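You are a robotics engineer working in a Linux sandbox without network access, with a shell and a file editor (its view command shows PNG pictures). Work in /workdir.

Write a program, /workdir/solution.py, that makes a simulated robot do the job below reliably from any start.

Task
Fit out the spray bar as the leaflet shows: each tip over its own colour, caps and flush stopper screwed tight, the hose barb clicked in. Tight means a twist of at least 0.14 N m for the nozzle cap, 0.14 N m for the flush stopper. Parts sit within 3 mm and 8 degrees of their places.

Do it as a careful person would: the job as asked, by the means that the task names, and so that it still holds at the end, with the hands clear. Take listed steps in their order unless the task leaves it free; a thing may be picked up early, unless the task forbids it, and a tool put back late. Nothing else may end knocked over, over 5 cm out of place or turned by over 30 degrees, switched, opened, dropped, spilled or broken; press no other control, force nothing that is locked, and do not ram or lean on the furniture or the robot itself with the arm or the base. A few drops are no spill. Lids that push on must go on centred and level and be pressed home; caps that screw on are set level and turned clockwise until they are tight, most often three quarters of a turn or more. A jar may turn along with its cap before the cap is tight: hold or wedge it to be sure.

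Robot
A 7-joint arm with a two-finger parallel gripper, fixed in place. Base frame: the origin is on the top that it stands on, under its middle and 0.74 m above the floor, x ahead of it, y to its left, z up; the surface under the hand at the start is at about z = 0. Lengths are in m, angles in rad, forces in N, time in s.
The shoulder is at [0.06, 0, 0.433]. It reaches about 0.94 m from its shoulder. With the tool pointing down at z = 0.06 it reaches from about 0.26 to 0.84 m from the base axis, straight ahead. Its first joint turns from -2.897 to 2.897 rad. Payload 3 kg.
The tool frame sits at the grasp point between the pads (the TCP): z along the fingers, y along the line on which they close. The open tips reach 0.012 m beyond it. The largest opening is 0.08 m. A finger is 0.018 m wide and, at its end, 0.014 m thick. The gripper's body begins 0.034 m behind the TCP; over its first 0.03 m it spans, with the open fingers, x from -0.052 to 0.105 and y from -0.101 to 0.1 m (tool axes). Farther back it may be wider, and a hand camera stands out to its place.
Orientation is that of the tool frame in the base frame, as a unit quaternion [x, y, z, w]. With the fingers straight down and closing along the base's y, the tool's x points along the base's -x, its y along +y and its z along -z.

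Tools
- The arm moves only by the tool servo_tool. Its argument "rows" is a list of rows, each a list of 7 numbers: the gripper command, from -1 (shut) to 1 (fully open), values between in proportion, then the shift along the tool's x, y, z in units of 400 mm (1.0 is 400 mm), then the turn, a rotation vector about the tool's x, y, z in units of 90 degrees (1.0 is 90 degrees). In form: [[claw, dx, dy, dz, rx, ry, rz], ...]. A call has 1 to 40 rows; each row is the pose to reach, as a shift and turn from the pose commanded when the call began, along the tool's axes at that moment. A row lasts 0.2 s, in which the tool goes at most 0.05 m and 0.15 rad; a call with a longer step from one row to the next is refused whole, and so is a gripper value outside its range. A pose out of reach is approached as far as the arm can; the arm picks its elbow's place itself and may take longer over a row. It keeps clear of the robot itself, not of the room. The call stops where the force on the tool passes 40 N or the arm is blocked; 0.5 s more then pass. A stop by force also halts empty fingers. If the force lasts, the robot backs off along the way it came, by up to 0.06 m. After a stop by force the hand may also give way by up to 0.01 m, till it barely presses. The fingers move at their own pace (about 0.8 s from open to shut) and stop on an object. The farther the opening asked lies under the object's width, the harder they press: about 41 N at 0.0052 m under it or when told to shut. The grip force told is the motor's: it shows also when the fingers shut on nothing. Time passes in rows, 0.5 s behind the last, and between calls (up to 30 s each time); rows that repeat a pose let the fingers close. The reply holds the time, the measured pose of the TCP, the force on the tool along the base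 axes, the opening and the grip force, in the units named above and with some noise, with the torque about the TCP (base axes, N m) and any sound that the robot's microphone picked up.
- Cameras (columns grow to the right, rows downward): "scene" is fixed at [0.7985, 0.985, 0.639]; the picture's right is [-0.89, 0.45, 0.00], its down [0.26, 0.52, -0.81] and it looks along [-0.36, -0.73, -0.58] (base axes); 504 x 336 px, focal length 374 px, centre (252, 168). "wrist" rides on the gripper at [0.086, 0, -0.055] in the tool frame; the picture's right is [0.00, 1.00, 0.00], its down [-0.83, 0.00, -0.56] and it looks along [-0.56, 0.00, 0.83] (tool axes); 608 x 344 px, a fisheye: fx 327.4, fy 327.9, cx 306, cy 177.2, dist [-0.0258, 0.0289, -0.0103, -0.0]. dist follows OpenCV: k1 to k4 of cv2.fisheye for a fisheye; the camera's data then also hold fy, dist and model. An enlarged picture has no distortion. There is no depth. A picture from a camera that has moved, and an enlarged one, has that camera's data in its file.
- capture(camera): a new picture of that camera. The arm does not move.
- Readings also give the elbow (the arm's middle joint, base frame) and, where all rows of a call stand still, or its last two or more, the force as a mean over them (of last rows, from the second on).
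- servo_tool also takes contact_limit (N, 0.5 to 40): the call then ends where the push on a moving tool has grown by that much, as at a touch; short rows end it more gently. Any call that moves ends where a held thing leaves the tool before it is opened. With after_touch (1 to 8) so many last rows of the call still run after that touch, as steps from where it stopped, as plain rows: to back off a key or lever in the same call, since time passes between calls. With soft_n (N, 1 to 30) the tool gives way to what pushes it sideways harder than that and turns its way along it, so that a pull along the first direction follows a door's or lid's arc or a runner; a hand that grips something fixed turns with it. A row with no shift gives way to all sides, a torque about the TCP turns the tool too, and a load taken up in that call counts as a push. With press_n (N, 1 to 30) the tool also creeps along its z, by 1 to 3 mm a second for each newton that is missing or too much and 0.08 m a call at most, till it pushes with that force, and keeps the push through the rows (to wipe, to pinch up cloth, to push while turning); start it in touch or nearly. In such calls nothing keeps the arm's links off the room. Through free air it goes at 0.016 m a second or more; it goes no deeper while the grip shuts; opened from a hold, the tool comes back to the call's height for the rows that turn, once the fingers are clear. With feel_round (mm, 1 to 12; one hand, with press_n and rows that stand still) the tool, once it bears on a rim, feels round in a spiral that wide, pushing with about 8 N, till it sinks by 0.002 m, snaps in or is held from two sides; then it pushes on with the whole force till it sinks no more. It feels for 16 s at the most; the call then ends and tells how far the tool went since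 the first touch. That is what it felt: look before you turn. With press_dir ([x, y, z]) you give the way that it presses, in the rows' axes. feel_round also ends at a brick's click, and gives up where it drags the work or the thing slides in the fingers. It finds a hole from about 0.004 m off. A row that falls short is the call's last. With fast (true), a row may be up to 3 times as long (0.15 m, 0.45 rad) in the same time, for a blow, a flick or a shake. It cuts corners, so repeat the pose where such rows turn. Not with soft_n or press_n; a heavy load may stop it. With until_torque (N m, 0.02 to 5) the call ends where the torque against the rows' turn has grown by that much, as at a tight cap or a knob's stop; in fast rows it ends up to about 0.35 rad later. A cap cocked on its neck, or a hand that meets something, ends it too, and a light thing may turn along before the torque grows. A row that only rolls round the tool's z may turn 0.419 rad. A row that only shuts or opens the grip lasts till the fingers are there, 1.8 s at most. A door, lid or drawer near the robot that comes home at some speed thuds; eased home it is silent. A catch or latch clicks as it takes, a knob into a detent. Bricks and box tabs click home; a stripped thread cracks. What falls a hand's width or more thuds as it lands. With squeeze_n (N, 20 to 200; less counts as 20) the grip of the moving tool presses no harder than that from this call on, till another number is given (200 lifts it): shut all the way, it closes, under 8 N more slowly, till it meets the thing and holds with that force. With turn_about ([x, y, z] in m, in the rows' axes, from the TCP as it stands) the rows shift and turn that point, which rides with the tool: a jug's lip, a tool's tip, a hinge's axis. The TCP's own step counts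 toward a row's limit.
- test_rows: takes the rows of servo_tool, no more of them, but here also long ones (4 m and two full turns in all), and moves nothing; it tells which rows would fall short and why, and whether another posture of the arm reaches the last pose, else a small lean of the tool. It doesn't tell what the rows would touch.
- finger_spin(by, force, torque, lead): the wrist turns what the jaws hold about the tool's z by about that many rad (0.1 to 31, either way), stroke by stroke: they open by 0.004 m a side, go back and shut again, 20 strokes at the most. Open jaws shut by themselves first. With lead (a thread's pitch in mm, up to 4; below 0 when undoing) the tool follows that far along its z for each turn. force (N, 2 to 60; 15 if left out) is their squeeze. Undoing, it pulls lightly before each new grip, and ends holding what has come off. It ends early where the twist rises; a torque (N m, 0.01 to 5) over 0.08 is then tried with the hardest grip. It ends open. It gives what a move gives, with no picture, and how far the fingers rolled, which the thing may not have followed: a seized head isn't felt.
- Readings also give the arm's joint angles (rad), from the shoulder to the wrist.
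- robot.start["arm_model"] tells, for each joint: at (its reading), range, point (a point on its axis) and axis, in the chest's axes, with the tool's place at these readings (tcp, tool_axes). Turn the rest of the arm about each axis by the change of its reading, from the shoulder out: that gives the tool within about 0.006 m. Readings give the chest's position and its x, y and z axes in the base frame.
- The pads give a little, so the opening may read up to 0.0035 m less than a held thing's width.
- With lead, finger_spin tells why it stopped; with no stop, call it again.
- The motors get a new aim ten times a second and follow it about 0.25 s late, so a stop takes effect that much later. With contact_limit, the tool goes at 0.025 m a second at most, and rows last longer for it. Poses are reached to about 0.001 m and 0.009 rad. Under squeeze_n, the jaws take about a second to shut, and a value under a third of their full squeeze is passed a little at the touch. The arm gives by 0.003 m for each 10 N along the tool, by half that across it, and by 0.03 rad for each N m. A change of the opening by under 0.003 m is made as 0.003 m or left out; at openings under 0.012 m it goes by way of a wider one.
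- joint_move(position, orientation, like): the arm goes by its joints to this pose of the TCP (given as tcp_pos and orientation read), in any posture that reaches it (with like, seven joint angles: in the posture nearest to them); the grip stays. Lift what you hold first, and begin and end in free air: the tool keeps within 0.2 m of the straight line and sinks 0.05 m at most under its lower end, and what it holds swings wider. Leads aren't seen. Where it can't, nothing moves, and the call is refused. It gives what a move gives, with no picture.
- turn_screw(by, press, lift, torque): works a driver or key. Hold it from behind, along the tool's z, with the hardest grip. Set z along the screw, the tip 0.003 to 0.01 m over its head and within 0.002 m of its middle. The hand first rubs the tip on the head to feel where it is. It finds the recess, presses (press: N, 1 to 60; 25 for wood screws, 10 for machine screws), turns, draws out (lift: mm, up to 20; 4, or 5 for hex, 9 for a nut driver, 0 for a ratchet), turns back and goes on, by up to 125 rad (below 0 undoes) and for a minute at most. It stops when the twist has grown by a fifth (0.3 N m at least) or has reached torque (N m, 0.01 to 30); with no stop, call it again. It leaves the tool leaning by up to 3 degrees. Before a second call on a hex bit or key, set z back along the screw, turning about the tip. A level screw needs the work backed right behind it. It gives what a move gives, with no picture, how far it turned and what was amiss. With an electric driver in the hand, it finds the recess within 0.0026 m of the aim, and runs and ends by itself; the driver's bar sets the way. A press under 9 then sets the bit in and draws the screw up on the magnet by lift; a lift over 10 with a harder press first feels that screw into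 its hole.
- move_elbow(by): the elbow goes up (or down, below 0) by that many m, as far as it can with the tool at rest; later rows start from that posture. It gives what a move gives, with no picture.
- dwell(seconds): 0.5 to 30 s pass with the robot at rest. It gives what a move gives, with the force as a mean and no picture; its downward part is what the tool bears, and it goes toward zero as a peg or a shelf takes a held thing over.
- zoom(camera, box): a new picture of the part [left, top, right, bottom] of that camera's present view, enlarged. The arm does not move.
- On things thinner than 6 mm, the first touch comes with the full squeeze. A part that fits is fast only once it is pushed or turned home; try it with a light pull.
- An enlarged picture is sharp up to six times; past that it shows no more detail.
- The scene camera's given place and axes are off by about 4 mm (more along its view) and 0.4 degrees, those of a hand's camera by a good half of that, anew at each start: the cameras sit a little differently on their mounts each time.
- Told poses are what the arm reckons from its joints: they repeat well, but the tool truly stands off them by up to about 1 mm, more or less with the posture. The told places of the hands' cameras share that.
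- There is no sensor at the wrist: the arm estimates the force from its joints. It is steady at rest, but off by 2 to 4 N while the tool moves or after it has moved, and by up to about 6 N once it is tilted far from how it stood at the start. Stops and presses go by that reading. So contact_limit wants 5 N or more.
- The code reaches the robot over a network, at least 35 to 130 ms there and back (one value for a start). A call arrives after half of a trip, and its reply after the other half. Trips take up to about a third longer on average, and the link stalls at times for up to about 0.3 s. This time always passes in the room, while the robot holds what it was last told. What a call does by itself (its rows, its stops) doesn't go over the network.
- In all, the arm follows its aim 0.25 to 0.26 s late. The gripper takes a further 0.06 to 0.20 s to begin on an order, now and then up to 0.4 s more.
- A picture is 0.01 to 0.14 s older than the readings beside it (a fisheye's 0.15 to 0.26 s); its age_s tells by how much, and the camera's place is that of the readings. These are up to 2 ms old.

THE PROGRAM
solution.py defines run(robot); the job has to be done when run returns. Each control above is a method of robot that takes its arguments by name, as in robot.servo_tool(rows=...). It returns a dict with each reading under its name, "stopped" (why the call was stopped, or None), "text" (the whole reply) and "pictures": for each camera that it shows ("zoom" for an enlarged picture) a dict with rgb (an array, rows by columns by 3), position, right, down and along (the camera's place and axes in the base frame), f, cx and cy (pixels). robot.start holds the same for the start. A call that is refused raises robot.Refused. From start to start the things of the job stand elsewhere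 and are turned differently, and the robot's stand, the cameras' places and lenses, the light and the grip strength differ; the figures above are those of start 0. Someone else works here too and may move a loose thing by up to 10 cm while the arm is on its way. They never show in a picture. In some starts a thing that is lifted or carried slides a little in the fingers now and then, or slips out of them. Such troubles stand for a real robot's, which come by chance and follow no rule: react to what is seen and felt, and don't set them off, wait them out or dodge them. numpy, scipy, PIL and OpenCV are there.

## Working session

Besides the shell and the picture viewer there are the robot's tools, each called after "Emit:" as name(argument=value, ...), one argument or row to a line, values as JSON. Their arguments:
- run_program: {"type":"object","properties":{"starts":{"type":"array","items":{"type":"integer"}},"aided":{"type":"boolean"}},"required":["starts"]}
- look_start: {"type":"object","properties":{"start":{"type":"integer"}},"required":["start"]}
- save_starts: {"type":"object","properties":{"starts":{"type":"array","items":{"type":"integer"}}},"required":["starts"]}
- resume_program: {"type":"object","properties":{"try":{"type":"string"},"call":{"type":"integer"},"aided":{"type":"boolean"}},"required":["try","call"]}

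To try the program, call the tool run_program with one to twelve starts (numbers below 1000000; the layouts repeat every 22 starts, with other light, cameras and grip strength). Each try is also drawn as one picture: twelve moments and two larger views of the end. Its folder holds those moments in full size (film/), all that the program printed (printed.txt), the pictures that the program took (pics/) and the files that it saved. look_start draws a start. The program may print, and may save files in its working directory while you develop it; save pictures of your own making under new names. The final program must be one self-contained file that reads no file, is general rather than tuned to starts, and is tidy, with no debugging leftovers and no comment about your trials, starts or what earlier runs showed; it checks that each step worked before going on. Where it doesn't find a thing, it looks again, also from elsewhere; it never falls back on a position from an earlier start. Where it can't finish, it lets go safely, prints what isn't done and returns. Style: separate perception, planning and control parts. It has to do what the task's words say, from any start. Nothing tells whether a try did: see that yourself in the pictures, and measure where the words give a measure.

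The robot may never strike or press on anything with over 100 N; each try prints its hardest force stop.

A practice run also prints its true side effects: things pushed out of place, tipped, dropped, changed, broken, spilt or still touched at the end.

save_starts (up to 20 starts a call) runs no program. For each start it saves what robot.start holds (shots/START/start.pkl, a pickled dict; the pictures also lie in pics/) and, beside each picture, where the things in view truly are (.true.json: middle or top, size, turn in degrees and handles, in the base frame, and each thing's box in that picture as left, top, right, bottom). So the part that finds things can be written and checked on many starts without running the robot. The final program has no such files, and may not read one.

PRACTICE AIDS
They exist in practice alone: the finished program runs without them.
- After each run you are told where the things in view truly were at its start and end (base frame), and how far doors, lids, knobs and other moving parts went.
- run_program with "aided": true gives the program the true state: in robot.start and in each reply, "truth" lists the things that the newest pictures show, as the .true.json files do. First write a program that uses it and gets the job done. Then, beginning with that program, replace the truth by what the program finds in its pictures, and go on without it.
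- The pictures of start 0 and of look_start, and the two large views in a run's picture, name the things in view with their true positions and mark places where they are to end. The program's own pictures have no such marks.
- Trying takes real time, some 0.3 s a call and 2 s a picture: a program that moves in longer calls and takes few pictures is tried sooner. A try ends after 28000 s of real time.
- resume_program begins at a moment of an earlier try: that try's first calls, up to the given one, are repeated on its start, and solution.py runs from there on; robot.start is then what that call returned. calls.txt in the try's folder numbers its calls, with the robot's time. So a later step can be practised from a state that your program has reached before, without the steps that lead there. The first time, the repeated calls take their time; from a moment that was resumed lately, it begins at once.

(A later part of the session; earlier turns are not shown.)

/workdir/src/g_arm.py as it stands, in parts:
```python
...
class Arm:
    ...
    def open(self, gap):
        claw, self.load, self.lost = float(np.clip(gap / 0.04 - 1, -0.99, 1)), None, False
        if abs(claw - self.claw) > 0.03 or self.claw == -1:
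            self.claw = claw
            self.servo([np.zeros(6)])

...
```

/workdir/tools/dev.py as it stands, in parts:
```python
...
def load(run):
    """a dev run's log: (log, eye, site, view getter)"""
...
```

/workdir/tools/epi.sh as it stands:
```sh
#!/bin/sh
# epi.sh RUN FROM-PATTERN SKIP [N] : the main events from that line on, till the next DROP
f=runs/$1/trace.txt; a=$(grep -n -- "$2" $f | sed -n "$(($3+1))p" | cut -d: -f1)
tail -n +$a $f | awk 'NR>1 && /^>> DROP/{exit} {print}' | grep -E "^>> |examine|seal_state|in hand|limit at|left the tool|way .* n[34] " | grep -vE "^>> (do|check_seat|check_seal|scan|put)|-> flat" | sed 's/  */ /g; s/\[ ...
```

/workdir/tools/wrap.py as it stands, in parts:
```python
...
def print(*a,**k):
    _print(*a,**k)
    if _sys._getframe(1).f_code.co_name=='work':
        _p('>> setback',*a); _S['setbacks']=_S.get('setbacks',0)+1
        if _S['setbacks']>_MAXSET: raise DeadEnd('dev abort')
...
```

```bash
cd /workdir && cat src/d_find.py
```

```text
@dataclass(eq=False)
class Bar:
    pose: Pose
    paints: dict             # each nozzle's knob colour

    def mouth(self, port, depth=0.0):
        """The point on a port's axis, so many mm under its rim."""
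        return self.pose.apply(np.array([port.along, 0, port.top - depth]) * MM)

    @property
    def solids(self):
        return [(piece, self.pose) for piece in BAR]

    @property
    def level(self):
        return self.pose.p[2]


def from_above(views, points, image_of, hiding=()):
    """The mean of what the views show at the points, and whether any of them shows it."""
    total, count = 0.0, 0.0
    for view in views:
        seen = (~view.cover(view.fingers + list(hiding), 3)).astype(np.float32)
        pixels = view.project(points)
        total, count = total + sample(image_of(view) * seen, pixels), count + sample(seen, pixels)
    return (total / np.maximum(count, 0.5)).astype(np.float32), count > 0.5


def level_grid(middle, half, cell):
    ticks = np.arange(-round(half / cell), round(half / cell) + 1) * cell
    return middle + np.stack([*np.meshgrid(ticks, ticks), np.zeros((len(ticks),) * 2)], -1)


def find_bar(views):
    """Finds the long dark body with three coloured knobs on one side, to about a centimetre."""
    cell, paints = 4 * MM, [paint for paint in HUES if paint in TIPS]
    grid, local = level_grid(np.array([0, 0, 0.04]), 1.1, cell), level_grid(np.zeros(3), 0.24, cell)
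    dark, _ = from_above(views, grid, lambda v: v.evidence("dark"))
    colour, _ = from_above(views, grid, lambda v: np.max([v.evidence(paint) for paint in paints], axis=0))
    best = (0.0, None)
    for angle in np.radians(np.arange(0, 360, 2)):
        x, y, _ = np.moveaxis(local @ turn(angle * UP), -1, 0)
        body = (np.abs(x) < 0.2) & (np.abs(y) < 0.012)
        beside = ((np.abs(x) < 0.235) & (np.abs(np.abs(y) - 0.03) < 0.01)
                  | (np.abs(np.abs(x) - 0.225) < 0.012) & (np.abs(y) < 0.02))
        knobs = np.any([np.hypot(x - p.along * MM, y - KNOB[1]) < 0.007 for p in NOZZLES], axis=0)
        score = (cv2.filter2D(dark, -1, body / body.sum() - beside / beside.sum())
                 + cv2.filter2D(colour, -1, 0.5 * knobs / knobs.sum()))
        _, top, _, (u, v) = cv2.minMaxLoc(score)
        if top > best[0]:
            best = (top, Pose(grid[v, u] * [1, 1, 0], turn(angle * UP)))
    return Bar(best[1], {}) if best[0] > 0.75 else None


def read_knob(views, bar, port):
    patch = level_grid(bar.pose.apply(KNOB + [port.along * MM, 0, 0.008]), 0.008, MM)
    shares = {paint: from_above(views, patch, lambda v: v.evidence(paint))[0].mean() for paint in TIPS}
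    paint = max(shares, key=shares.get)
    return paint if shares[paint] > 0.25 else None


@dataclass(eq=False)
class Sighting:
    """A port's bore as seen from one posture of the arm: its middle in the camera's axes."""
    port: Port
    view: View
    posture: np.ndarray
    place: np.ndarray


def find_bore(view, bar, port, reach):
    """The middle of an empty port's black disc (camera's axes), if that shows within reach of where it should be."""
    middle, circle = bar.mouth(port, CHAMFER), ring(port.bore * MM, 0, 72)
    grid = level_grid(middle, reach + 10 * MM, 0.25 * MM)
    radius = np.linalg.norm(level_grid(np.zeros(3), 9 * MM, 0.25 * MM), axis=-1) / MM - port.bore
    disc, rim = radius < 0, (radius > 0.3) & (radius < 2.5)
    light = np.minimum(sample(view.tone[..., 2], view.project(grid)), -0.9)
    _, contrast, _, (u, v) = cv2.minMaxLoc(cv2.filter2D(light, -1, rim / rim.sum() - disc / disc.sum()))
    middle, scale = grid[v, u], view.scale(middle)
    for span in (1.2 * MM, 0.6 * MM, 0.4 * MM):
        pixels = view.project(middle + circle)
        along = unit(np.roll(pixels, -1, 0) - np.roll(pixels, 1, 0))
        normals = along[:, ::-1] * [1, -1]
        normals *= np.sign(np.sum(normals * (pixels - pixels.mean(0))))
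        offsets, clear = find_edges(view, "bore", pixels, normals, span * scale)
        J = np.column_stack([normals, np.sum(normals * (pixels - pixels.mean(0)), axis=1)]) * clear[:, None]
        move = least_squares(lambda m: J @ m - offsets * clear, np.zeros(3), loss="cauchy", f_scale=0.1 * MM * scale).x
        distance = np.linalg.norm(middle - view.camera.p) / (1 + move[2])
        middle = view.camera.p + distance * view.rays(view.project(middle) + move[:2])
    agreed = np.mean((clear > 0.5) & (np.abs(J @ move - offsets * clear) < 0.25 * MM * scale))
    return view.camera.local(middle) if contrast > 0.2 and agreed > 0.5 else None


def find_pads(view):
    """The pads' edges that a view shows clearly.

    Each is given as a point on it (tool's frame) and the plane through it and the camera (camera's axes).
    """
    marks = []
    for side, edge in itertools.product((1, -1), PAD_EDGES):
        points = (np.linspace(*edge, 12) + [0, view.gap / 2, 0]) * [1, side, 1]
        pixels = view.project(view.tool.apply(points))
        normal = side * unit(pixels[-1] - pixels[0])[::-1] * [1, -1]
        scale = view.scale(view.tool.apply(points[5]))
        offsets, clear = find_edges(view, "black", pixels, np.tile(normal, (12, 1)), 1.5 * MM * scale)
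        if view.holds(pixels, 12).all() and clear.mean() > 0.9 and offsets.std() < 0.15 * MM * scale:
            rays = view.rays(pixels[[0, -1]] + np.median(offsets) * normal) @ view.camera.R
            marks.append((points.mean(0), unit(np.cross(*rays))))
    return marks


def calibrate(eye, kinematics, bar, sightings, marks):
    """Finds the camera's true seat on the hand, the errors of the joints' readings and the bar's place, all together.

    Returns these, and how far each sighting disagrees with them.
    """
    def unpack(x):
        pose = Pose(bar.pose.p * [1, 1, 0] + x[13:16], turn(x[16] * UP) @ bar.pose.R)
        return eye.told @ Pose(x[:3], turn(x[3:6])), x[6:13], Bar(pose, bar.paints)

    def misfit(x):
        mount, offsets, trial = unpack(x)
        errors = [x / spread, [mount.local(point) @ plane / (0.1 * MM) for point, plane in marks]]
        for s, error in zip(sightings, kinematics.errors([s.posture for s in sightings], offsets)):
            place = (error @ s.view.tool @ mount).local(trial.mouth(s.port, CHAMFER))
            errors.append((place[:2] / place[2] - s.place[:2] / s.place[2]) * place[2] / (0.15 * MM))
        return np.concatenate(errors)

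    spread = np.array([2.5 * MM, 2.5 * MM, 4 * MM, 0.004, 0.004, 0.004,      # the camera's seat
                       0.001, 0.001, 0.001, 0.001, 0.002, 0.002, 0.002,      # the joints
                       0.05, 0.05, 0.3 * MM, 0.2])                           # the bar
    solution = least_squares(misfit, np.zeros(len(spread)), x_scale=spread, loss="soft_l1", f_scale=2.5)
    offs = solution.fun[len(spread) + len(marks):].reshape(-1, 2) * 0.15 * MM
    return *unpack(solution.x), np.linalg.norm(offs, axis=1)


def find_leaflet(views, bar):
    """The leaflet stands on the table and faces the bar. Finds the pose that covers its paper best."""
    def probes(border):
        half, side = LEAFLET_WIDTH / 2, np.array([1.0, 0, 0])
        lower = np.linspace(-half + border, half - border, 16)[:, None] * side
        flank = np.linspace(0.1, 0.9, 8)[:, None] * LEAFLET_SLOPE
        inner = [lower + border * unit(LEAFLET_SLOPE)] + [flank + s * (half - border) * side for s in (-1, 1)]
        outer = [lower + [0, border, 0]] + [flank + s * (half + border) * side for s in (-1, 1)]
        return np.vstack(inner + outer), np.repeat([1.0, -1.0], 32)

    def best_of(places, angles, border):
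        points, signs = probes(border)
        scores = np.zeros((len(angles), len(places)))
        for view in views:
            vote = (view.evidence("paper") - view.evidence("table")) * ~view.cover(view.fingers)
            vote = cv2.GaussianBlur(vote, (0, 0), 0.3 * border * view.scale(bar.pose.p))
            for score, angle in zip(scores, angles):
                score += sample(vote, view.project(places[:, None] + points @ turn(angle * UP).T)) @ signs
        a, p = np.unravel_index(np.argmax(scores), scores.shape)
        return scores[a, p], places[p], angles[a]

    places = level_grid(bar.pose.p, 0.45, 0.02).reshape(-1, 3)
    facing = [(places[(bar.pose.p - places) @ flat(angle + np.pi / 2) > 0.05], [angle])
              for angle in np.radians(np.arange(0, 360, 8))]
    score, place, angle = max((best_of(*choice, 0.025) for choice in facing), key=lambda found: found[0])
    for step in (6 * MM, 2 * MM):
        places, angles = level_grid(place, 4 * step, step).reshape(-1, 3), angle + 3 * step * np.arange(-4, 5)
        score, place, angle = best_of(places, angles, 3 * MM + step)
    return Pose(place, turn(angle * UP)) if score > 20 else None


def find_rack(views, bar, rack):
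    """The pose in which the rack's plate covers a grey patch on the table best, or None.

    If the pictures bear out its drawn place beside the bar, that is the more exact.
    """
    size, pose = np.array(rack.size) * MM / 2, Pose(bar.pose.p + PLATE * UP, bar.pose.R)
    for reach, cell, border in ((0.5, 3 * MM, 9 * MM), (0.11, 0.5 * MM, 2 * MM)):
        grid = pose.apply(level_grid(np.zeros(3), reach, cell))
        vote, _ = from_above(views, grid, lambda view: 1 - 2 * soft((view.tone[..., 1] + 0.13) / 0.13),
                             STAND + bar.solids)
        beyond = (np.abs(level_grid(np.zeros(3), size.max() + border, cell)[..., :2]) - size).max(-1)
        weights = np.where(np.abs(beyond) < border, -np.clip(2 * beyond / cell, -1, 1), 0)
        scores = cv2.filter2D(vote, -1, weights / np.abs(weights).sum(), borderType=cv2.BORDER_CONSTANT)
        _, score, _, (u, v) = cv2.minMaxLoc(scores)
        if score < 0.2:
            return None
        pose = Pose(grid[v, u], pose.R)
    seen, drawn = pose.shifted(-PLATE * UP), Pose(bar.pose.apply(np.append(rack.place, 0) * MM), pose.R)
    return drawn if seen.gap_to(drawn)[0] < 4 * MM else seen


def fit_firmly(views, thing, firm, loose, **options):
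    """Fits with the firm spread, unless the loose one explains the pictures clearly better."""
    first = fit(views, thing, firm, **options)
    second = fit(views, thing, loose, **options) if first.match < 0.9 else first
    return second if second.match > first.match + 0.08 else first


def crossing(views, points):
    """Where the views' lines of sight through the points meet, and by how much they miss each other."""
    origins = np.array([view.camera.p for view in views])
    across = np.array([np.eye(3) - np.outer(ray, ray) for ray in unit(np.array(points) - origins)])
    point = np.linalg.solve(across.sum(0) + 1e-3 * np.eye(3),
                            np.einsum("nij,nj->i", across, origins) + 1e-3 * points[0])
    return point, np.linalg.norm(np.einsum("nij,nj->ni", across, point - origins), axis=1).max()


def looming(solids, level):
    """The solids that may hide a part at that level. It shows in front of lower ones, and of the racks."""
    return [(piece, pose) for piece, pose in solids
            if pose.apply(piece.points)[:, 2].max() > level + 2 * MM
            and not any(piece in rack.pieces for rack in RACKS)]


def identify(views, kind, place, others, reach, rests=None):
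    """The likeliest way in which a part of the kind lies within reach of the place.

    If no rests are given, its usual ones are tried; if none of these fits well, it may lean on something.
    """
    def lying(rest):
        guesses = [search(view, kind, resting_poses(kind, rest, place), reach, mask)
                   for view, mask in zip(views, hidden)]
        guess = max(guesses, key=lambda thing: thing.match)
        if guess.match <= 0.3:
            return None
        middle, miss = crossing(views, [thing.middle for thing in guesses])
        if miss < 2.5 * MM and min(thing.match for thing in guesses) > 0.3:
            guess = Thing(kind, guess.pose.shifted(middle - guess.middle), guess.match)
        tilts = (0.005, 0.08) if rest in kind.rests else (0.12, 0.25)
        thing = fit_firmly(views, guess, *((4 * MM, 4 * MM, 4 * MM, tilt, tilt, 0.2) for tilt in tilts), others=others)
        usual = 1.0 if rest == kind.rests[0] else 0.92 if rest in kind.rests else 0.86
        return Thing(kind, thing.pose, np.sqrt(thing.match * guess.match) * usual * marks_agree(views, thing))

    hidden = [view.cover(looming(others, place[2]), 0.8 * MM * view.scale(place)) for view in views]
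    found = list(filter(None, map(lying, rests or kind.rests)))
    if not rests and all(thing.match < 0.72 for thing in found):
        found += filter(None, map(lying, kind.slants))
    return max(found, key=lambda thing: thing.match, default=None)


def marks_agree(views, thing):
    """A cap's outline is the same either way up; its closed end shows a small dark hole in a plain face."""
    if thing.kind is not CAP or abs(thing.pose.axis[2]) < 0.8:
        return 1.0
    height = 20 * MM if thing.pose.axis[2] > 0 else 0
    circles = [thing.pose.apply(ring(radius * MM, height)) for radius in (5, 9.5, 13.4)]
    hole, face, rim = (np.mean([np.median(sample(view.tone[..., 2], view.project(circle))) for view in views])
                       for circle in circles)
    closed = face - hole > 0.15 and abs(face - rim) < 0.15
    return 1.0 if closed == (height > 0) else 0.7


def brass_or_yellow(patch):
    """The two share their hue; over a whole patch of tones, brass is the redder."""
    red, yellow, _ = np.median(patch, axis=0)
    return "brass" if red - 0.1 * yellow > 0.07 else "yellow"


def spot(view, kind, level, others, rests):
    """All parts of the kind that a view shows in one of these rests, clear of the known solids."""
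    hidden = view.cover(looming(others, level) + view.fingers,
                        1.5 * MM * view.scale(view.on_level(view.frame / 2, level)) + 1)
    mask = (view.evidence(kind.paint) > 0.5) & ~hidden
    count, labels, stats, middles = cv2.connectedComponentsWithStats(mask.astype(np.uint8))
    things = []
    for label in sorted(range(1, count), key=lambda label: -stats[label, cv2.CC_STAT_AREA]):
        place = view.on_level(middles[label], level + min(kind.centre[2], 0.01)) * [1, 1, 0] + level * UP
        share = stats[label, cv2.CC_STAT_AREA] / (kind.size * view.scale(place)) ** 2
        if not 0.25 < share < 6:
            continue
        if kind.paint in ("brass", "yellow") and kind.paint != brass_or_yellow(view.tone[labels == label]):
            continue
        thing = identify([view], kind, place, others, 0.8 * kind.size + 6 * MM, rests)
        if thing and thing.match > 0.4 and all(np.linalg.norm(thing.middle - t.middle) > kind.size for t in things):
            things.append(thing)
    return things


def visible_share(view, thing, others):
    """How much of a thing's outline the view can show."""
    return len(outline(view, thing, others)[0]) * 0.7 * MM / (4.5 * thing.kind.size)


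def is_gone(view, thing, others):
    """Whether the view has a clear sight of a thing's place, and shows none of its paint there."""
    pixels = view.project(thing.pose.apply(thing.kind.points))
    if view.camera.local(thing.middle)[2] < 0.05 or not view.holds(pixels).all():
        return False
    painted = view.cover([(piece, pose) for piece, pose in thing.solids if piece.paint])
    shown = painted & ~view.cover(looming(others, thing.floor) + view.fingers, 2)
    return shown.sum() > 0.5 * painted.sum() and view.evidence(thing.kind.paint)[shown].mean() < 0.1


def paint_agrees(view, thing, others):
    """How well the pixels in a thing's paint agree with those where it should show among the others, within 2 mm."""
    cell = 0.3 * MM * view.scale(thing.middle)
    pixels = view.project(thing.middle) + cell * np.stack(np.meshgrid(*[np.arange(-80, 81)] * 2), -1)
    rays, solids = view.rays(pixels[7:-7, 7:-7]).reshape(-1, 3), thing.solids + list(others) + view.fingers
    entries = np.array([piece.entry(pose.local(view.camera.p), rays @ pose.R) for piece, pose in solids])
    painted = np.array([piece.paint == thing.kind.paint for piece, _ in solids])
    expected = (painted[entries.argmin(0)] & np.isfinite(entries.min(0))).reshape(147, 147).astype(np.float32)
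    seen = (sample(view.evidence(thing.kind.paint), pixels) > 0.5).astype(np.float32)
    both = cv2.matchTemplate(seen, expected, cv2.TM_CCORR).max()
    return both / max(expected.sum() + seen.sum() - both, 1)


def fit_in_hand(view, load):
    """Where a held part truly sits in the fingers, given where it was thought to; it may have slid or swung."""
    def fit_from(start, spread):
        return max((fit([view], Thing(shape, start), spread, axes, reach=2.5 * MM) for shape in shapes),
                   key=lambda thing: thing.match)

    axes, pose, slides = view.tool.R, view.tool @ load.pose, (0, -4 * MM, 4 * MM)
    if load.kind is SEAL:
        pose = pose.turned((heading(load.pose.R[1]) - np.pi / 2) * pose.axis)
        shapes, sideways = OVALS, (0,)
        tight = (0.15 * MM, 0.3 * MM, 1.5 * MM, 0.04, 0.008, 0.03)
        loose = (0.3 * MM, 0.4 * MM, 2.5 * MM, 0.25, 0.1, 0.05)
    else:
        shapes, sideways = (load.kind,), slides
        tight = (0.4 * MM, 0.3 * MM, 0.3 * MM, 0.02, 0.008, 0.03)
        loose = (1.5 * MM, 0.4 * MM, 1.5 * MM, 0.03, 0.1, 0.05)
    best = firm = fit_from(pose, tight)
    for tries, (swing, x, z) in enumerate(itertools.product((0, -0.2, 0.2, -0.45, 0.45), sideways, slides)):
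        if best.match > (0.72 if tries else 0.9):
            break
        other = fit_from(pose.turned(swing * axes[:, 1], view.tool.apply([0, 0, 0.006])).shifted(axes @ [x, 0, z]),
                         loose)
        clearly_better = other.match > max(best.match + 0.08, min(0.75, firm.match + 0.25))
        if clearly_better and other.match * len(outline(view, other, ())[0]) > 22:
            best = other
    return Thing(load.kind, view.tool.inverse() @ best.pose, best.match) if best.match > 0.5 else load


def in_hand(thing, tool):
    return Thing(thing.kind, tool.inverse() @ thing.pose, thing.match)


def squared(load):
    """A part that lies nearly square to the pads is set quite square by them."""
    axis = load.pose.axis
    if abs(axis[1]) > 0.15:
        return load
    return Thing(load.kind, load.pose.turned(np.cross(axis, unit(axis * [1, 0, 1])), np.array([0, 0, 0.006])))


def seal_state(view, seal, site, port):
    """Whether the blue of the strainer shows the seal "flat" or "askew" on it, or "missing"."""
    strainer, = site.on(port)
    body = [(piece, pose) for piece, pose in site.bar.solids
            if np.linalg.norm(pose.apply(piece.points.mean(0)) - seal.middle) < 0.06]
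    if paint_agrees(view, strainer, body) > 0.86:
        return "missing"
    hanging = [seal.pose.turned(0.5 * flat(angle), seal.middle).shifted(3.9 * MM * UP)
               for angle in np.radians(np.arange(0, 360, 45))]
    level, *cocked = (paint_agrees(view, strainer, body + Thing(SEAL, pose).solids) for pose in [seal.pose] + hanging)
    return "flat" if level > max(0.53, max(cocked) - 0.05) else "askew"


def sits_right(view, thing, site):
    """The part as the view shows it, if it sits level where it should; else None."""
    spread, seen = (0.4 * MM, 0.4 * MM, 2 * MM, 0.03, 0.03, 0.15), Thing(thing.kind, thing.pose, 0.0)
    for spin in np.radians((0, 20, -20, 40, -40, 60, -60, 80, -80) if thing.kind.winged else (0,)):
        if seen.match < 0.8:
            other = fit([view], Thing(thing.kind, thing.pose.turned(spin * UP)), spread,
                        others=site.fixtures, reach=2.5 * MM)
            seen = max(seen, other, key=lambda found: found.match)
    off, tilt = seen.pose.p - thing.pose.p, angle_between(seen.pose.axis, UP)
    if seen.match > 0.55 and np.hypot(*off[:2]) < 2 * MM and abs(off[2]) < 2 * MM and tilt < 0.1:
        return Thing(thing.kind, Pose(thing.pose.p, turn(heading(seen.pose.R[:, 0]) * UP)), seen.match)
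    return None


REACH = 1.02                 # parts farther than this from the base axis are of no use


class Site:
    """What is known of the workplace so far."""

    def __init__(self):
        self.bar, self.leaflet, self.racks = None, None, {}
        self.loose, self.fitted = [], []
        self.unchecked = {}      # for a port, the part on top of it that isn't yet known to be home
        self.tried = []          # working poses of the tool; if one is wanted again, it has done no good

    @property
    def furniture(self):
        return STAND + self.bar.solids + [(piece, pose) for rack, pose in self.racks.items() for piece in rack.pieces]

    @property
    def fixtures(self):
        """The solids that stay where they are, and may hide a loose part."""
        leaflet = [(LEAFLET, self.leaflet)] if self.leaflet else []
        return self.furniture + leaflet + [solid for thing in self.fitted for solid in thing.solids]

    def on(self, port):
        """The parts that are fitted on a port."""
        return [thing for thing in self.fitted if np.linalg.norm((thing.middle - self.bar.mouth(port))[:2]) < 0.01]

    def floors(self, thing):
        """The heights at which a part may rest where it is: the table's, and a rack's within its reach."""
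        near = any(np.all(np.abs(pose.local(thing.middle)[:2]) < np.array(rack.size) * MM / 2 + thing.kind.size)
                   for rack, pose in self.racks.items())
        pegged = near and thing.kind is SEAL and thing.standing
        return self.bar.level + np.array([0] + [PLATE] * bool(near) + [SHOULDER] * bool(pegged))

    def engulfs(self, thing):
        """Whether a seal would lie inside the furniture: a socket's mouth looks much like one."""
        points = thing.pose.apply(thing.kind.points)
        inside = [np.all(pose.local(points) @ piece.planes[:, :3].T + piece.planes[:, 3] < 0, axis=1)
                  for piece, pose in self.furniture]
        return thing.kind is SEAL and np.any(inside, axis=0).mean() > 0.5

    def around(self, thing):
        """The solids near a thing, without its own."""
        near = [other for other in self.loose
                if other is not thing and np.linalg.norm(other.middle - thing.middle) < 0.1]
        return self.fixtures + [solid for other in near for solid in other.solids]

    def distrust(self):
        """Counts the parts that lie loosely on top of the nozzles as unchecked again."""
        for port in NOZZLES:
            parts = self.on(port)
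            if parts and parts[-1].kind is not CAP and port not in self.unchecked:
                self.fitted.remove(self.unchecked.setdefault(port, parts[-1]))

    def seat(self, kind, port, home=False):
        return Pose(self.bar.mouth(port, port.top - kind.heights[1 + home]), np.eye(3))

    def note(self, thing):
        """Adds a part, in place of those that were seen there before."""
        same = [other for other in self.loose
                if np.linalg.norm((other.middle - thing.middle)[:2]) < max(other.kind.size, thing.kind.size)]
        if all(other.kind is thing.kind or other.match < thing.match for other in same):
            self.loose = [other for other in self.loose if other not in same] + [thing]

    def take_in(self, view, missing=None):
        """Notes the parts that a view shows, and forgets those that it shows to be gone.

        Parts that lean, and seals on edge, are looked for only while such a one is missing: dark nooks look alike.
        """
        self.loose = [thing for thing in self.loose if not is_gone(view, thing, self.around(thing))]
        for kind in KINDS:
            rests = None if kind is missing else kind.rests[:1] if kind is SEAL else kind.rests
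            for thing in spot(view, kind, self.bar.level + (0.01 if kind is SEAL else 0.002), self.fixtures, rests):
                if thing.match > (0.7 if kind is SEAL else 0.55) and np.hypot(*thing.middle[:2]) < REACH:
                    self.note(thing)

    def forget(self, thing):
        self.loose = [other for other in self.loose if other is not thing]
```

```bash
cd /workdir && cat src/e_kin.py; n=$(grep -n "setback cap, middle" runs/050_start248/trace.txt | head -1 | cut -d: -f1); sed -n "$((n-62)),$((n-32))p" runs/050_start248/trace.txt | cut -c1-190; sed -n 650,664p runs/050_start248/calls.txt | cut -c1-330; n=$(grep -n "setback hose barb, IN: no free" runs/050_start248/trace.txt | head -1 | cut -d: -f1); sed -n "$((n-8)),$((n+12))p" runs/050_start248/trace.txt | cut -c1-190
```

```text
# ---------------------------------------------------------------------------- planning

def stacked(poses):
    return np.array([pose.p for pose in poses]), np.array([pose.R for pose in poses])


class Kinematics:
    """Forward and inverse kinematics, for many postures at once."""

    def __init__(self, start):
        model = start["arm_model"]
        chest = Pose(np.array(start["chest position"]), np.array(start["chest axes"]).T)
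        self.at = np.array(model["at"])
        self.low, self.high = np.array(model["range"]).T
        self.points = chest.apply(model["point"])
        self.axes = unit(np.array(model["axis"]) @ chest.R.T)
        self.tool = chest @ Pose(np.array(model["tcp"]),
                                 Rotation.from_matrix(np.transpose(model["tool_axes"])).as_matrix())
        self.skew = np.array([np.cross(np.eye(3), a) for a in self.axes])

    def forward(self, q):
        """Tool places, tool axes, and a point on and the way of each joint's axis."""
        q = np.atleast_2d(q) - self.at
        n = len(q)
        R, t = np.tile(np.eye(3), (n, 1, 1)), np.zeros((n, 3))
        points, axes = np.empty((n, 7, 3)), np.empty((n, 7, 3))
        for j, K in enumerate(self.skew):
            points[:, j], axes[:, j] = R @ self.points[j] + t, R @ self.axes[j]
            a = q[:, j, None, None]
            R = R @ (np.eye(3) + np.sin(a) * K + (1 - np.cos(a)) * (K @ K))
            t = points[:, j] - R @ self.points[j]
        return R @ self.tool.p + t, R @ self.tool.R, points, axes

    def inverse(self, poses, seed=None, free=lambda q: True):
        """Postures for the poses, near the seed or with the elbow as high as is free, and which of them hold."""
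        p, R = stacked(poses)
        if seed is not None:
            return self._solve(p, R, np.broadcast_to(seed, (len(p), 7)))
        q, strain = np.zeros((len(p), 7)), np.full(len(p), np.inf)
        for swivel, flip in ((0, 0), (0, 2.4), (0, -2.4), (0.8, 0), (-0.8, 0)):
            left = np.flatnonzero(strain > 0.4)
            if len(left):
                found, ok = self._solve(p[left], R[left], self._guess(p[left], R[left], swivel, flip))
                better = ok & free(found) & (self.strain(found) < strain[left])
                q[left[better]], strain[left[better]] = found[better], self.strain(found[better])
        return q, strain < np.inf

    def errors(self, postures, offsets):
        """For each posture, the motion from the told pose of the tool to its true one, given the joints' errors."""
        told, true = (map(Pose, *self.forward(np.add(postures, extra))[:2]) for extra in (0, offsets))
        return [b @ a.inverse() for a, b in zip(told, true)]

    def spare_reach(self, p, R):
        """How much further the arm could stretch towards each pose."""
        shoulder, elbow, wrist = self.points[1::2]
        (x, y, z), away = self.tool.local(wrist), np.einsum("nij,ni->nj", R, shoulder - p)
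        length = np.linalg.norm(elbow - shoulder) + np.linalg.norm(wrist - elbow)
        return length - np.hypot(np.hypot(away[:, 0], away[:, 1]) - np.hypot(x, y), away[:, 2] - z)

    def idle_motion(self, q):
        """For each posture, the way in which the joints can move while the tool stays still."""
        tool, _, points, axes = self.forward(q)
        return np.linalg.svd(np.concatenate([np.cross(axes, tool[:, None] - points), axes], 2))[0][:, :, -1]

    def strain(self, q):
        """How near the postures come to the joints' stops, or to a sideways elbow."""
        slack = np.minimum(q - self.low, self.high - q)
        return np.sum(np.maximum(0, 1 - slack / 0.3) ** 2, axis=-1) + 0.3 * q[..., 2] ** 2

    def _solve(self, p, R, q):
        low, high = self.low + 0.06, self.high - 0.06
        q = np.clip(q, low, high)
        rest = q.copy()
        for step in range(60):
            tp, tR, points, axes = self.forward(q)
            error = np.hstack([p - tp, 0.3 * rotvec_of(R @ tR.transpose(0, 2, 1))])
            size = np.linalg.norm(error, axis=1)
            if step == 59 or (step > 8 and size.max() < 1e-4):
                break
            J = np.concatenate([np.cross(axes, tp[:, None] - points), 0.3 * axes], 2).transpose(0, 2, 1)
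            error *= np.minimum(1, 0.1 / np.maximum(size, 1e-9))[:, None]
            pull = np.zeros_like(q)
            if step < 40:
                pull[:, 2] = 0.3 * (rest[:, 2] - q[:, 2])
                pull += 0.5 * (np.clip(q, low + 0.15, high - 0.15) - q)
            free = np.ones_like(q)
            for _ in range(2):
                Jf = J * free[:, None]
                gain = Jf.transpose(0, 2, 1) @ np.linalg.inv(Jf @ Jf.transpose(0, 2, 1) + 1e-4 * np.eye(6))
                move = pull * free + (gain @ (error[..., None] - Jf @ pull[..., None]))[..., 0]
                free = free * ~(((q <= low) & (move < 0)) | ((q >= high) & (move > 0)))
            q = np.clip(q + np.clip(move, -0.4, 0.4), low, high)
        return q, size < 5e-4

    def _guess(self, p, R, swivel, flip):
        """Rough postures for the poses, with the elbow swung aside by swivel and the wrist turned over by flip."""
        wrist = p - 0.207 * R[:, :, 2] - self.points[0]
        swing = np.arctan2(wrist[:, 1], wrist[:, 0])
        out = np.clip((np.hypot(wrist[:, 0], wrist[:, 1]) - 0.25) / 0.5, 0, 1)
        yaw = np.arctan2(-R[:, 1, 0], -R[:, 0, 0])
        middle = (self.low[6] + self.high[6]) / 2
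        lean, bend = (0.4, 0.1) if flip else (1.3 * out - 0.2, 0.4 + 0.6 * out)
        return np.stack(np.broadcast_arrays(swing - 0.7 * swivel, lean, swivel, 2.85 - 1.9 * out,
                                            flip - 0.5 * swivel, bend, middle + wrap(swing - yaw - flip - middle)), 1)
   go [21] -> <way [214.4  49.8  94.8] c1.5 pitch16 yaw180 n1 gap56> (5.2s)
     #635 view 156
     #636 servo 4  t1188 [213.7  50.2 174.8] F [0.2, 0.2, -0.1] Mz -0.01 gap 55.6 q7 -0.295   (1.5s)
   steer dq [ 0.26 -0.27 -0.18  0.06 -0.28 -0.21  0.36] qoff 0.11 
     #637 joint 0  t1190 [233.6   1.8 203.2] F [0.6, -0.4, 0.2] Mz 0.0 gap 55.6 q7 0.094 qerr0.02  (1.4s)
     #638 servo 4  t1191 [233.    2.4 123.3] F [0.9, 0.0, 0.1] Mz -0.05 gap 55.6 q7 -0.246   (1.0s)
   steer dq [-0.32  0.29  0.27 -0.06  0.13  0.23 -0.2 ] qoff 0.14 
   go [17] -> <way [233.9   2.  122.9] c3.0 pitch16 yaw140 n1 gap56> (4.0s)
     #639 view 157 TRUE nozzle cap [0.178, 0.047, 0.01] tilt0 yaw-23.0 z[0.0, 0.02]
   take_in <view 156> -> None (0.9s)
   take_in <view 157> -> None (1.0s)
   examine <cap [181.7  49.1  15.3] fl-1.0 tilt98 yaw-151 m0.76> -> <cap [177.5  47.5   9.8] fl-0.3 tilt0 yaw157 m0.98> (17.5s)
>> pick <cap [177.5  47.5   9.8] fl-0.3 tilt0 yaw157 m0.98> chain
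     #640 servo 1  t1199 [233.1   2.4 123.4] F [1.0, -0.2, 0.0] Mz -0.06 gap 41.6 q7 -0.25   (4.1s)
     #641 servo 4  t1201 [232.3   2.6 203.7] F [0.2, -0.4, -0.1] Mz -0.13 gap 41.6 q7 0.093   (0.9s)
   steer dq [ 0.27 -0.28 -0.18  0.04 -0.26 -0.22  0.36] qoff 0.04 
     #642 joint 0  t1205 [463.2  55.8 200.2] F [1.8, -0.3, 1.2] Mz -0.07 gap 41.6 q7 -0.438 qerr0.03  (2.9s)
     #643 servo 25  t1211 [360.  -20.3  95.3] F [-0.4, 0.4, -0.1] Mz 0.04 gap 41.6 q7 0.421   (4.3s)
     #644 servo 11  t1214 [205.9  46.6 110.2] F [0.6, 0.8, -0.3] Mz 0.04 gap 41.6 q7 0.81   (1.9s)
   steer dq [-0.32  0.6   0.42 -0.14  2.72 -0.82  1.13] qoff 0.11 
   go chain -> <way [190.   47.   19.1] c4.7 pitch28 yaw177 n3 gap42> (14.4s)
     #646 view 158 TRUE nozzle cap [0.178, 0.047, 0.01] tilt0 yaw-23.0 z[0.0, 0.02]
   fit [<view 158>] <cap [177.9  47.   10. ] fl-0.2 tilt1 yaw158 m0.98> moved [ 0.4 -0.5  0.1]
     #647 servo 30 {'contact_limit': 7} t1221 [190.1  46.8  19.4] F [0.9, 0.3, 0.4] Mz 0.14 gap 41.6 q7 0.927   (3.8s)
   feel_along [[206.8  45.8 110.1] [206.8  45.8  50.1] [190.4  46.5  19.2]] -> 0.0000 (3.8s)
     #648 servo 1 {'squeeze_n': 200} t1222 [190.2  46.3  19.4] F [1.3, 0.4, 0.3] Mz 0.13 gap 28.3 q7 0.927   (1.0s)
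     #649 servo 3  t1223 [206.3  46.2  49.9] F [0.4, -0.8, 0.1] Mz 0.02 gap 28.3 q7 0.888   (1.8s)
     #650 servo 6  t1225 [206.7  45.8 110.6] F [1.3, -0.3, 0.4] Mz -0.12 gap 28.3 q7 0.822   (3.1s)
     #651 view 159
   in hand <cap [194.4  46.4 101.3] fl91.2 tilt0 yaw158 m0.82> moved [-0.  -0.2 -0.1] [-0.1  0.2 -0.3] (0.0s)
>> lay_down [434.7 272.4  71.7]
650 1225.1 s zoom
651 1227.8 s servo_tool
652 1232.0 s servo_tool
653 1235.5 s joint_move
654 1240.7 s servo_tool
655 1242.7 s servo_tool
656 1242.7 s test_rows
657 1247.2 s servo_tool
658 1248.7 s servo_tool
659 1250.2 s servo_tool
660 1251.1 s servo_tool
661 1252.1 s servo_tool
662 1252.9 s servo_tool
663 1253.7 s servo_tool
664 1254.5 s servo_tool
   steer dq [ 0.36 -0.31 -0.39  0.14  0.09  0.23 -0.23] qoff 0.39 the arm fell short
     #825 servo 7  t1391 [201.5 372.6  65. ] F [0.1, -0.6, 1.2] Mz 0.05 gap 36.4 q7 1.948  ["out of reach, approached as far as the arm can: row 1 (row 1: the arm would meet the robot's body
   steer dq [ 0.36 -0.31 -0.39  0.14  0.09  0.23 -0.23] qoff 0.39 the arm fell short
     #826 servo 7  t1392 [201.5 372.6  65. ] F [0.1, -0.8, 1.1] Mz 0.04 gap 36.4 q7 1.948  ["out of reach, approached as far as the arm can: row 1 (row 1: the arm would meet the robot's body
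   steer dq [ 0.36 -0.31 -0.39  0.14  0.09  0.23 -0.23] qoff 0.39 the arm fell short
  ! go Setback no free way leads there
  ! examine Setback no free way leads there
  ! do Setback no free way leads there
>> setback hose barb, IN: no free way leads there
>> do hose barb IN
     #827 servo 1  t1394 [201.5 372.5  64.9] F [0.4, -0.8, 1.1] Mz 0.06 gap 79.4 q7 1.948   (1.0s)
     #828 servo 7  t1394 [201.5 372.5  64.9] F [0.2, -0.7, 1.2] Mz 0.05 gap 79.4 q7 1.948  ["out of reach, approached as far as the arm can: row 1 (row 1: the arm would meet the robot's body
   steer dq [ 0.36 -0.31 -0.39  0.14  0.09  0.23 -0.23] qoff 0.39 the arm fell short
     #829 servo 7  t1395 [201.5 372.5  64.9] F [0.3, -0.8, 1.1] Mz 0.04 gap 79.4 q7 1.948  ["out of reach, approached as far as the arm can: row 1 (row 1: the arm would meet the robot's body
   steer dq [ 0.36 -0.31 -0.39  0.14  0.09  0.23 -0.23] qoff 0.39 the arm fell short
     #830 servo 7  t1396 [201.5 372.5  64.9] F [0.2, -0.7, 1.2] Mz 0.05 gap 79.4 q7 1.948  ["out of reach, approached as far as the arm can: row 1 (row 1: the arm would meet the robot's body
   steer dq [ 0.36 -0.31 -0.39  0.14  0.09  0.23 -0.23] qoff 0.39 the arm fell short
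     #831 servo 7  t1397 [201.5 372.5  64.9] F [0.1, -0.7, 1.2] Mz 0.05 gap 79.4 q7 1.948  ["out of reach, approached as far as the arm can: row 1 (row 1: the arm would meet the robot's body
   steer dq [ 0.36 -0.31 -0.39  0.14  0.09  0.23 -0.23] qoff 0.39 the arm fell short
     #832 servo 7  t1398 [201.5 372.5  64.9] F [0.1, -0.6, 1.2] Mz 0.05 gap 79.4 q7 1.948  ["out of reach, approached as far as the arm can: row 1 (row 1: the arm would meet the robot's body
   steer dq [ 0.36 -0.31 -0.39  0.14  0.09  0.23 -0.23] qoff 0.39 the arm fell short
```

```bash
cd /workdir && export PYTHONPATH=$PYTHONPATH:. && cat tools/dev.py | head -60; python3 - <<'EOF'
import pickle,numpy as np
np.set_printoptions(precision=2,suppress=True,linewidth=150)
L=pickle.load(open('runs/050_start248/log.pkl','rb'))
print(L['start']['arm_model']['range'])
for k in range(155,164): print(k,L['views'][k]['call'],L['views'][k]['q'],L['views'][k]['tool'][0])
EOF
awk '/setback hose barb, IN: no free/{f=1} f' runs/050_start248/trace.txt | grep -v "steer dq.*fell short" | grep -v "out of reach" | head -12 | cut -c1-190; grep -h -c REFUSED runs/0{46,49,50}*/trace.txt | tr '\n' ' '; echo; grep -h "steer dq" runs/0{46,49,50}*/trace.txt | awk '{for(i=1;i<=NF;i++) if($i=="qoff") q=$(i+1); n++; if(q>0.3)a++; if(q>0.5)b++; if(q>0.8)c++} END{print n,a,b,c}'
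```

```text
"""exec'd by the offline scripts: loads src and adds drawing helpers"""
import glob,pickle,sys,time
for _f in sorted(glob.glob('src/[a-z]_*.py')): exec(compile(open(_f).read(),_f,'exec'))
from tools.data import *
from tools.mont import mont
np.set_printoptions(precision=4,suppress=True,linewidth=170)
def view_of(l,eye): return View(l['pic'],tool_pose(l['arm']),l['arm']['finger_gap'],eye)
def bgr(v): return np.ascontiguousarray(v.rgb[...,::-1])
def draw_solids(im,v,solids,c=(0,255,0)):
    for piece,pose in solids:
        cv2.polylines(im,[cv2.convexHull(np.round(np.clip(v.project(pose.apply(piece.points)),-1e4,1e4)*16).astype(np.int32))],True,c,1,cv2.LINE_AA,4)
    return im
def draw_thing(im,v,t,c=(0,255,0),others=()):
    _,px,_=outline(v,t,others)
    for p in px: cv2.circle(im,tuple(np.round(p*16).astype(int)),10,c,-1,cv2.LINE_AA,4)
    return im
def crop(im,c,h,out=None):
    o=out or 2*h; z=o/(2*h)
    return cv2.warpAffine(im,np.array([[z,0,o/2-z*c[0]],[0,z,o/2-z*c[1]]]),(o,o),flags=cv2.INTER_CUBIC)
def label(im,t,row=0): cv2.putText(im,t,(3,13+14*row),0,0.45,(0,255,255),1); return im
def tilt_of(p): return np.degrees(angle_between(p.axis,UP))
CAL=pickle.load(open('/workdir/tools/calib.pkl','rb'))
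def setup(r):
    L=log(r); eye=Eye(L[-1]['start']); eye.learn_table([view_of(l,eye) for l in L if l['tag']=='over'])
    c=CAL[r]; eye.mount=Pose(c[0],c[1]); return L,eye,Bar(Pose(c[2],c[3]),dict(zip(NOZZLES,('yellow','purple','green'))))
def zoomed(v,P,half,out=600,gain=1.5):
    import copy; v=copy.copy(v); c=v.project(P); h=half*v.scale(P); z=out/(2*h)
    im=crop(np.clip(bgr(v)*gain,0,255).astype(np.uint8),c,h,out); v.centre=(v.centre-c)*z+out/2; v.f*=z; v.frame=np.array([out,out]); return im,v
def start0():
    L=pickle.load(open('runs/007_start0/log.pkl','rb')); eye=Eye(pickle.load(open('shots/0/start.pkl','rb')))
    eye.learn_table([view_of(l,eye) for l in L[32:]])
    bar=Bar(Pose(np.array([0.435,0.2717,0]),turn(np.pi/4*UP)),{},{})
    P=dict(F=FLUSH,Y=NOZZLES[0],P=NOZZLES[1],G=NOZZLES[2],I=INLET)
    S=[find_bore(view_of(l,eye),bar,P[l['tag'][4]],0.006) for l in L if l['tag'].startswith('port')]
    S=[s for s in S if s and angle_between(s.view.camera.R@s.place,-UP)>0.3]
    bar,res=calibrate(eye,bar,S); return L,eye,bar,res
KN={'nozzle strainer':STRAINER,'rubber seal':SEAL,'nozzle cap':CAP,'hose barb':BARB,'flush stopper':STOPPER,**{p+' nozzle tip':k for p,k in TIPS.items()}}
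LEAF={r:Pose(*x) for r,x in pickle.load(open('/workdir/tools/leaf.pkl','rb')).items()}
def true_things(r,L=None):
    """things from the truth; lying ones by the pictures"""
    L,eye,bar=setup(r); out=[]
    for t in L[-1]['truth']:
        if t['name'] not in KN: continue
        k=KN[t['name']]
        if t['tilt']==0 and not k.winged: out.append(Thing(k,Pose(np.array([*t['centre'][:2],t['foot_top_z'][0]]),np.eye(3)))); continue
        V=[view_of(l,eye) for l in L if l['tag'] in(t['name'],'survey')]; V=[v for v in V if v.holds(v.project(np.array(t['centre'])),15) and not v.cover(v.fingers,3)[tuple(v.project(np.array(t['centre'])).astype(int)[::-1])]]
        V.sort(key=lambda v:-v.f); fl=0.005*(t['foot_top_z'][0]>0.003) if t['tilt']==0 else 0.005*(t['centre'][2]>0.0125)
        f=identify(V[:1],k,np.array([*t['centre'][:2],fl]),bar.solids,0.012)
        out.append(Thing(k,f.pose.shifted([0,0,fl-f.floor]),f.match))
    return out
KB={k.name:k for k in KINDS}
def load(run):
    """a dev run's log: (log, eye, site, view getter)"""
    r=sorted(glob.glob('runs/%s*'%run))[-1] if not run.startswith('runs') else run
    G=pickle.load(open(r+'/log.pkl','rb')); eye=Eye(G['start']); eye.table=G['table']; eye.mount=Pose(*G['mount']); site=Site()
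    site.bar=Bar(Pose(*G['bar']),{}); site.leaflet=G['leaflet'] and Pose(*G['leaflet'])
    site.racks={k:Pose(site.bar.pose.apply(np.append(k.place,0)*MM),site.bar.pose.R) for k in RACKS}
    def V(n):
        l=G['views'][n]; site.loose,site.fitted=([Thing(KB[k],Pose(p,R),m) for k,p,R,m in l[x]] for x in('loose','fitted'))
        v=View(dict(rgb=cv2.imdecode(l['jpg'],1),f=l['f'],cx=l['c'][0],cy=l['c'][1]),Pose(*l['tool']),l['gap'],eye); v.n=n; v.truth=l['truth']
[[-2.86234, 2.86234], [-1.72788, 1.72788], [-2.86234, 2.86234], [0.10472, 3.03687], [-2.86234, 2.86234], [-0.57596, 3.12414], [-3.64774, 2.07694]]
155 631 [ 0.43  0.29  0.1   2.76 -0.28  0.1  -0.25] [0.37 0.21 0.13]
156 635 [ 0.27  0.55 -0.22  2.69 -2.52 -0.23 -0.56] [0.21 0.05 0.09]
157 639 [-0.18  0.44 -0.17  2.72 -2.54 -0.29 -0.25] [0.23 0.   0.12]
158 646 [-0.33  0.71  0.58  2.58  2.6  -0.5   0.81] [0.21 0.05 0.11]
159 651 [-0.35  0.72  0.59  2.58  2.59 -0.5   0.82] [0.21 0.05 0.11]
160 854 [ 0.35  0.08 -0.02  2.57  1.5   0.39  1.01] [0.51 0.15 0.25]
161 856 [0.42 0.51 0.07 1.97 1.08 0.32 1.58] [0.66 0.3  0.25]
162 858 [-0.13 -0.05 -0.1   2.66  0.5   1.02  0.45] [ 0.39 -0.01  0.25]
163 860 [-0.13  0.39  0.17  2.77  1.41  0.1   0.01] [ 0.34 -0.04  0.09]
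>> setback hose barb, IN: no free way leads there
>> do hose barb IN
     #827 servo 1  t1394 [201.5 372.5  64.9] F [0.4, -0.8, 1.1] Mz 0.06 gap 79.4 q7 1.948   (1.0s)
  ! go Setback no free way leads there
  ! go Setback no free way leads there
  ! go Setback no free way leads there
  ! go Setback no free way leads there
  ! go Setback no free way leads there
     #852 servo 16  t1418 [363.6 208.8 200.9] F [-0.7, 0.7, 0.2] Mz -0.09 gap 79.4 q7 1.637   (2.3s)
   steer dq [-0.44 -0.8  -0.42  0.19  0.4   0.43  0.07] qoff 0.54 
     #853 joint 0  t1422 [506.  146.4 246. ] F [0.7, -0.4, 0.5] Mz -0.04 gap 79.4 q7 1.014 qerr0.02  (2.5s)
   go [30] -> <way [506.1 146.3 245.8] c0.2 pitch-34 yaw-120 n1 gap80> (4.9s)
4 3 2 0 2 0 0 0 0 0 0 0 4 0 0 0 0 3 4 1 0 0 4 
5012 409 52 19
```

```bash
cd /workdir && tools/epi.sh 050_start249 ">> DROP route purple" 0 14; n=$(grep -n "DROP route purple" runs/050_start249/trace.txt | head -1 | cut -d: -f1); tail -n +$n runs/050_start249/trace.txt | grep -E "^>>|view [0-9]|sits_right|examine" | head -24 | cut -c1-170; echo; tools/epi.sh 050_start252 ">> DROP lift strainer" 0 30; echo;  tools/epi.sh 050_start253 ">> DROP lift strainer" 0 30
```

```text
>> DROP route purple tip [377. -192. 194.] bar frame [-24. -27. 194.]
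>> setback purple tip, middle nozzle: DROP
>> setback purple tip, middle nozzle: it doesn't sit right
>> FAIL strainer middle nozzle no strainer can be found
>> clear_bar 
 ex <green tip [333.7 -233.8 7.5] fl-0.1 tilt0 yaw-2 m0.91>
>> pick <green tip [333.7 -233.8 7.5] fl-0.1 tilt0 yaw-2 m0.91>
 in hand <green tip [333.1 -234.3 67.5] fl59.9 tilt0 yaw-2 m1.00> moved [-0.4 0.1 -0.1] [-0.1 0. 0.1]
>> DROP route purple tip [ 377. -192.  194.] bar frame [-24. -27. 194.]
>> setback purple tip, middle nozzle: DROP
>> scan [ 0.3769 -0.1921  0.1938]
     #563 view 142
   take_in <view 142> -> None (2.7s)
>> do seal third nozzle
>> check_seal <seal [ 490.3 -164.6   80.3] fl78.9 tilt0 yaw-120 m1.00> third nozzle
     #565 view 143 TRUE nozzle strainer [0.49, -0.165, 0.071] tilt0 yaw-98.0 z[0.054, 0.087] TRUE rubber seal [0.49, -0.164, 0.081] tilt0 yaw-52.0 z[0.079, 0.082]
   seal_state <view 143> third nozzle -> flat bare 0.43 flat 0.67 cocked 0.56
     #569 view 144 TRUE nozzle strainer [0.49, -0.165, 0.071] tilt0 yaw-98.0 z[0.054, 0.087] TRUE rubber seal [0.49, -0.164, 0.081] tilt0 yaw-52.0 z[0.079, 0.082]
   seal_state <view 144> third nozzle -> flat bare 0.44 flat 0.67 cocked 0.57
>> do yellow tip first nozzle
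>> check_seat <yellow tip [ 310.3 -165.    89.4] fl81.9 tilt0 yaw77 m0.95>
     #573 view 145 TRUE nozzle strainer [0.31, -0.165, 0.071] tilt0 yaw-119.0 z[0.054, 0.087] TRUE rubber seal [0.31, -0.166, 0.081] tilt0 yaw126.0 z[0.079, 0.082] TRUE y
   fit [<view 145>] <yellow tip [ 310.5 -165.1   89.1] fl81.4 tilt0 yaw78 m0.81> moved [ 0.1 -0.1 -0.4]
   sits_right <view 145> <yellow tip [ 310.3 -165.    89.4] fl81.9 tilt0 yaw77 m0.95> Site -> <yellow tip [ 310.3 -165.    89.4] fl81.9 tilt0 yaw78 m0.81> (0.1s)
>> do purple tip middle nozzle
>> check_seat <purple tip [ 400.3 -164.8   89.4] fl81.9 tilt0 yaw0 m1.00>
     #577 view 146 TRUE nozzle strainer [0.4, -0.165, 0.071] tilt0 yaw169.0 z[0.054, 0.087] TRUE rubber seal [0.4, -0.165, 0.081] tilt0 yaw177.0 z[0.079, 0.082]
   fit [<view 146>] <purple tip [ 400.3 -164.8   89.4] fl81.9 tilt0 yaw0 m0.00> moved [0. 0. 0.]
   sits_right <view 146> <purple tip [ 400.3 -164.8   89.4] fl81.9 tilt0 yaw0 m1.00> Site -> None (0.1s)
     #580 view 147 TRUE purple nozzle tip [0.432, -0.215, 0.007] tilt99 yaw-130.0 z[-0.005, 0.019] TRUE nozzle strainer [0.4, -0.165, 0.071] tilt0 yaw169.0 z[0.054, 0.087
   fit [<view 147>] <purple tip [ 400.3 -164.8   89.4] fl81.9 tilt0 yaw0 m0.00> moved [0. 0. 0.]
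   sits_right <view 147> <purple tip [ 400.3 -164.8   89.4] fl81.9 tilt0 yaw0 m1.00> Site -> None (0.1s)

>> DROP lift strainer [476. 312. 99.] bar frame [57. 99. 99.]
>> setback strainer, third nozzle: DROP
 ex <strainer [478.7 352.4 7.4] fl-0.2 tilt82 yaw30 m0.73>
>> pick <strainer [478.7 352.4 7.4] fl-0.2 tilt82 yaw30 m0.73>
 in hand <strainer [478.2 351.8 67.7] fl60.1 tilt82 yaw30 m1.00> moved [0. 0. 0.] [-0. 0. 0.]
 in hand <strainer [573.2 261.9 113.3] fl96.6 tilt24 yaw45 m1.00> moved [-2.5 0.1 4.8] [-0.1 23.8 0.8]
 in hand <strainer [568.5 265.3 115.] fl98.4 tilt0 yaw45 m1.00> moved [-0.2 -0. -0.] [0.1 0. 0.7]
 in hand <strainer [567.7 265.2 115.2] fl98.6 tilt1 yaw45 m1.00> moved [-0.1 -0. -0.] [0.1 -0. 0.5]
 in hand <strainer [570. 264.4 115.8] fl99.2 tilt1 yaw45 m1.00> moved [-0.1 -0. -0.1] [0.1 -0. 0.4]
>> setback strainer, third nozzle: it doesn't sit right
 ex None
>> FAIL strainer third nozzle no strainer can be found
>> clear_bar 
 ex <seal [752.8 477.2 16.5] fl15.0 tilt0 yaw0 m0.97>
>> pick <seal [752.8 477.2 16.5] fl15.0 tilt0 yaw0 m0.97>
 in hand <seal [752.3 476.8 75.9] fl74.4 tilt0 yaw-160 m1.00> moved [-0. 0. -0.] [-94.4 0.5 129.8]

>> DROP lift strainer [758. -176. 99.] bar frame [308. -112. 99.]
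>> setback strainer, first nozzle: DROP
 ex None
 ex None
 ex <strainer [754.6 19.2 16.3] fl-0.2 tilt0 yaw5 m0.87>
>> pick <strainer [754.6 19.2 16.3] fl-0.2 tilt0 yaw5 m0.87>
 in hand <strainer [753.9 19.5 75.9] fl59.4 tilt0 yaw6 m0.81> moved [0.6 -0. 0.3] [0.1 -0.1 0.]
 in hand <strainer [359.5 -65.1 116.] fl99.5 tilt0 yaw-165 m0.87> moved [0. -0. -0.] [-0. -0. 0.]
 ex None
 ex None
 ex <strainer [609.3 -0.5 16.3] fl-0.2 tilt0 yaw-4 m0.87>
>> pick <strainer [609.3 -0.5 16.3] fl-0.2 tilt0 yaw-4 m0.87>
 in hand <strainer [609.2 0.1 76.5] fl59.9 tilt0 yaw-4 m0.79> moved [-0. -0.1 -0.] [0.1 -0.1 -0.1]
 in hand <strainer [449.6 -65. 115.] fl98.4 tilt0 yaw-0 m0.80> moved [0. 0. 0.] [-0.1 -0. -0.]
 ex None
 ex None
>> FAIL strainer third nozzle no strainer can be found
>> clear_bar 
 ex <seal [820.4 -44.5 16.4] fl15.0 tilt0 yaw-2 m0.84>
>> pick <seal [820.4 -44.5 16.4] fl15.0 tilt0 yaw-2 m0.84>
 in hand <seal [819.8 -44.9 77.3] fl75.4 tilt3 yaw-60 m1.00> moved [-0. -0. -0.3] [3.6 -1.4 58.5]
 in hand <seal [360.3 -65. 128.9] fl127.4 tilt0 yaw-165 m1.00> moved [0. 0. 0.1] [0.4 0.1 -0.3]
 ex <seal [770. -44.3 16.4] fl15.0 tilt0 yaw-1 m0.96>
>> pick <seal [770. -44.3 16.4] fl15.0 tilt0 yaw-1 m0.96>
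 in hand <seal [769.4 -45.3 76.8] fl75.1 tilt2 yaw-70 m1.00> moved [-0.1 -0. -1.] [1.7 -0.1 68.7]
```

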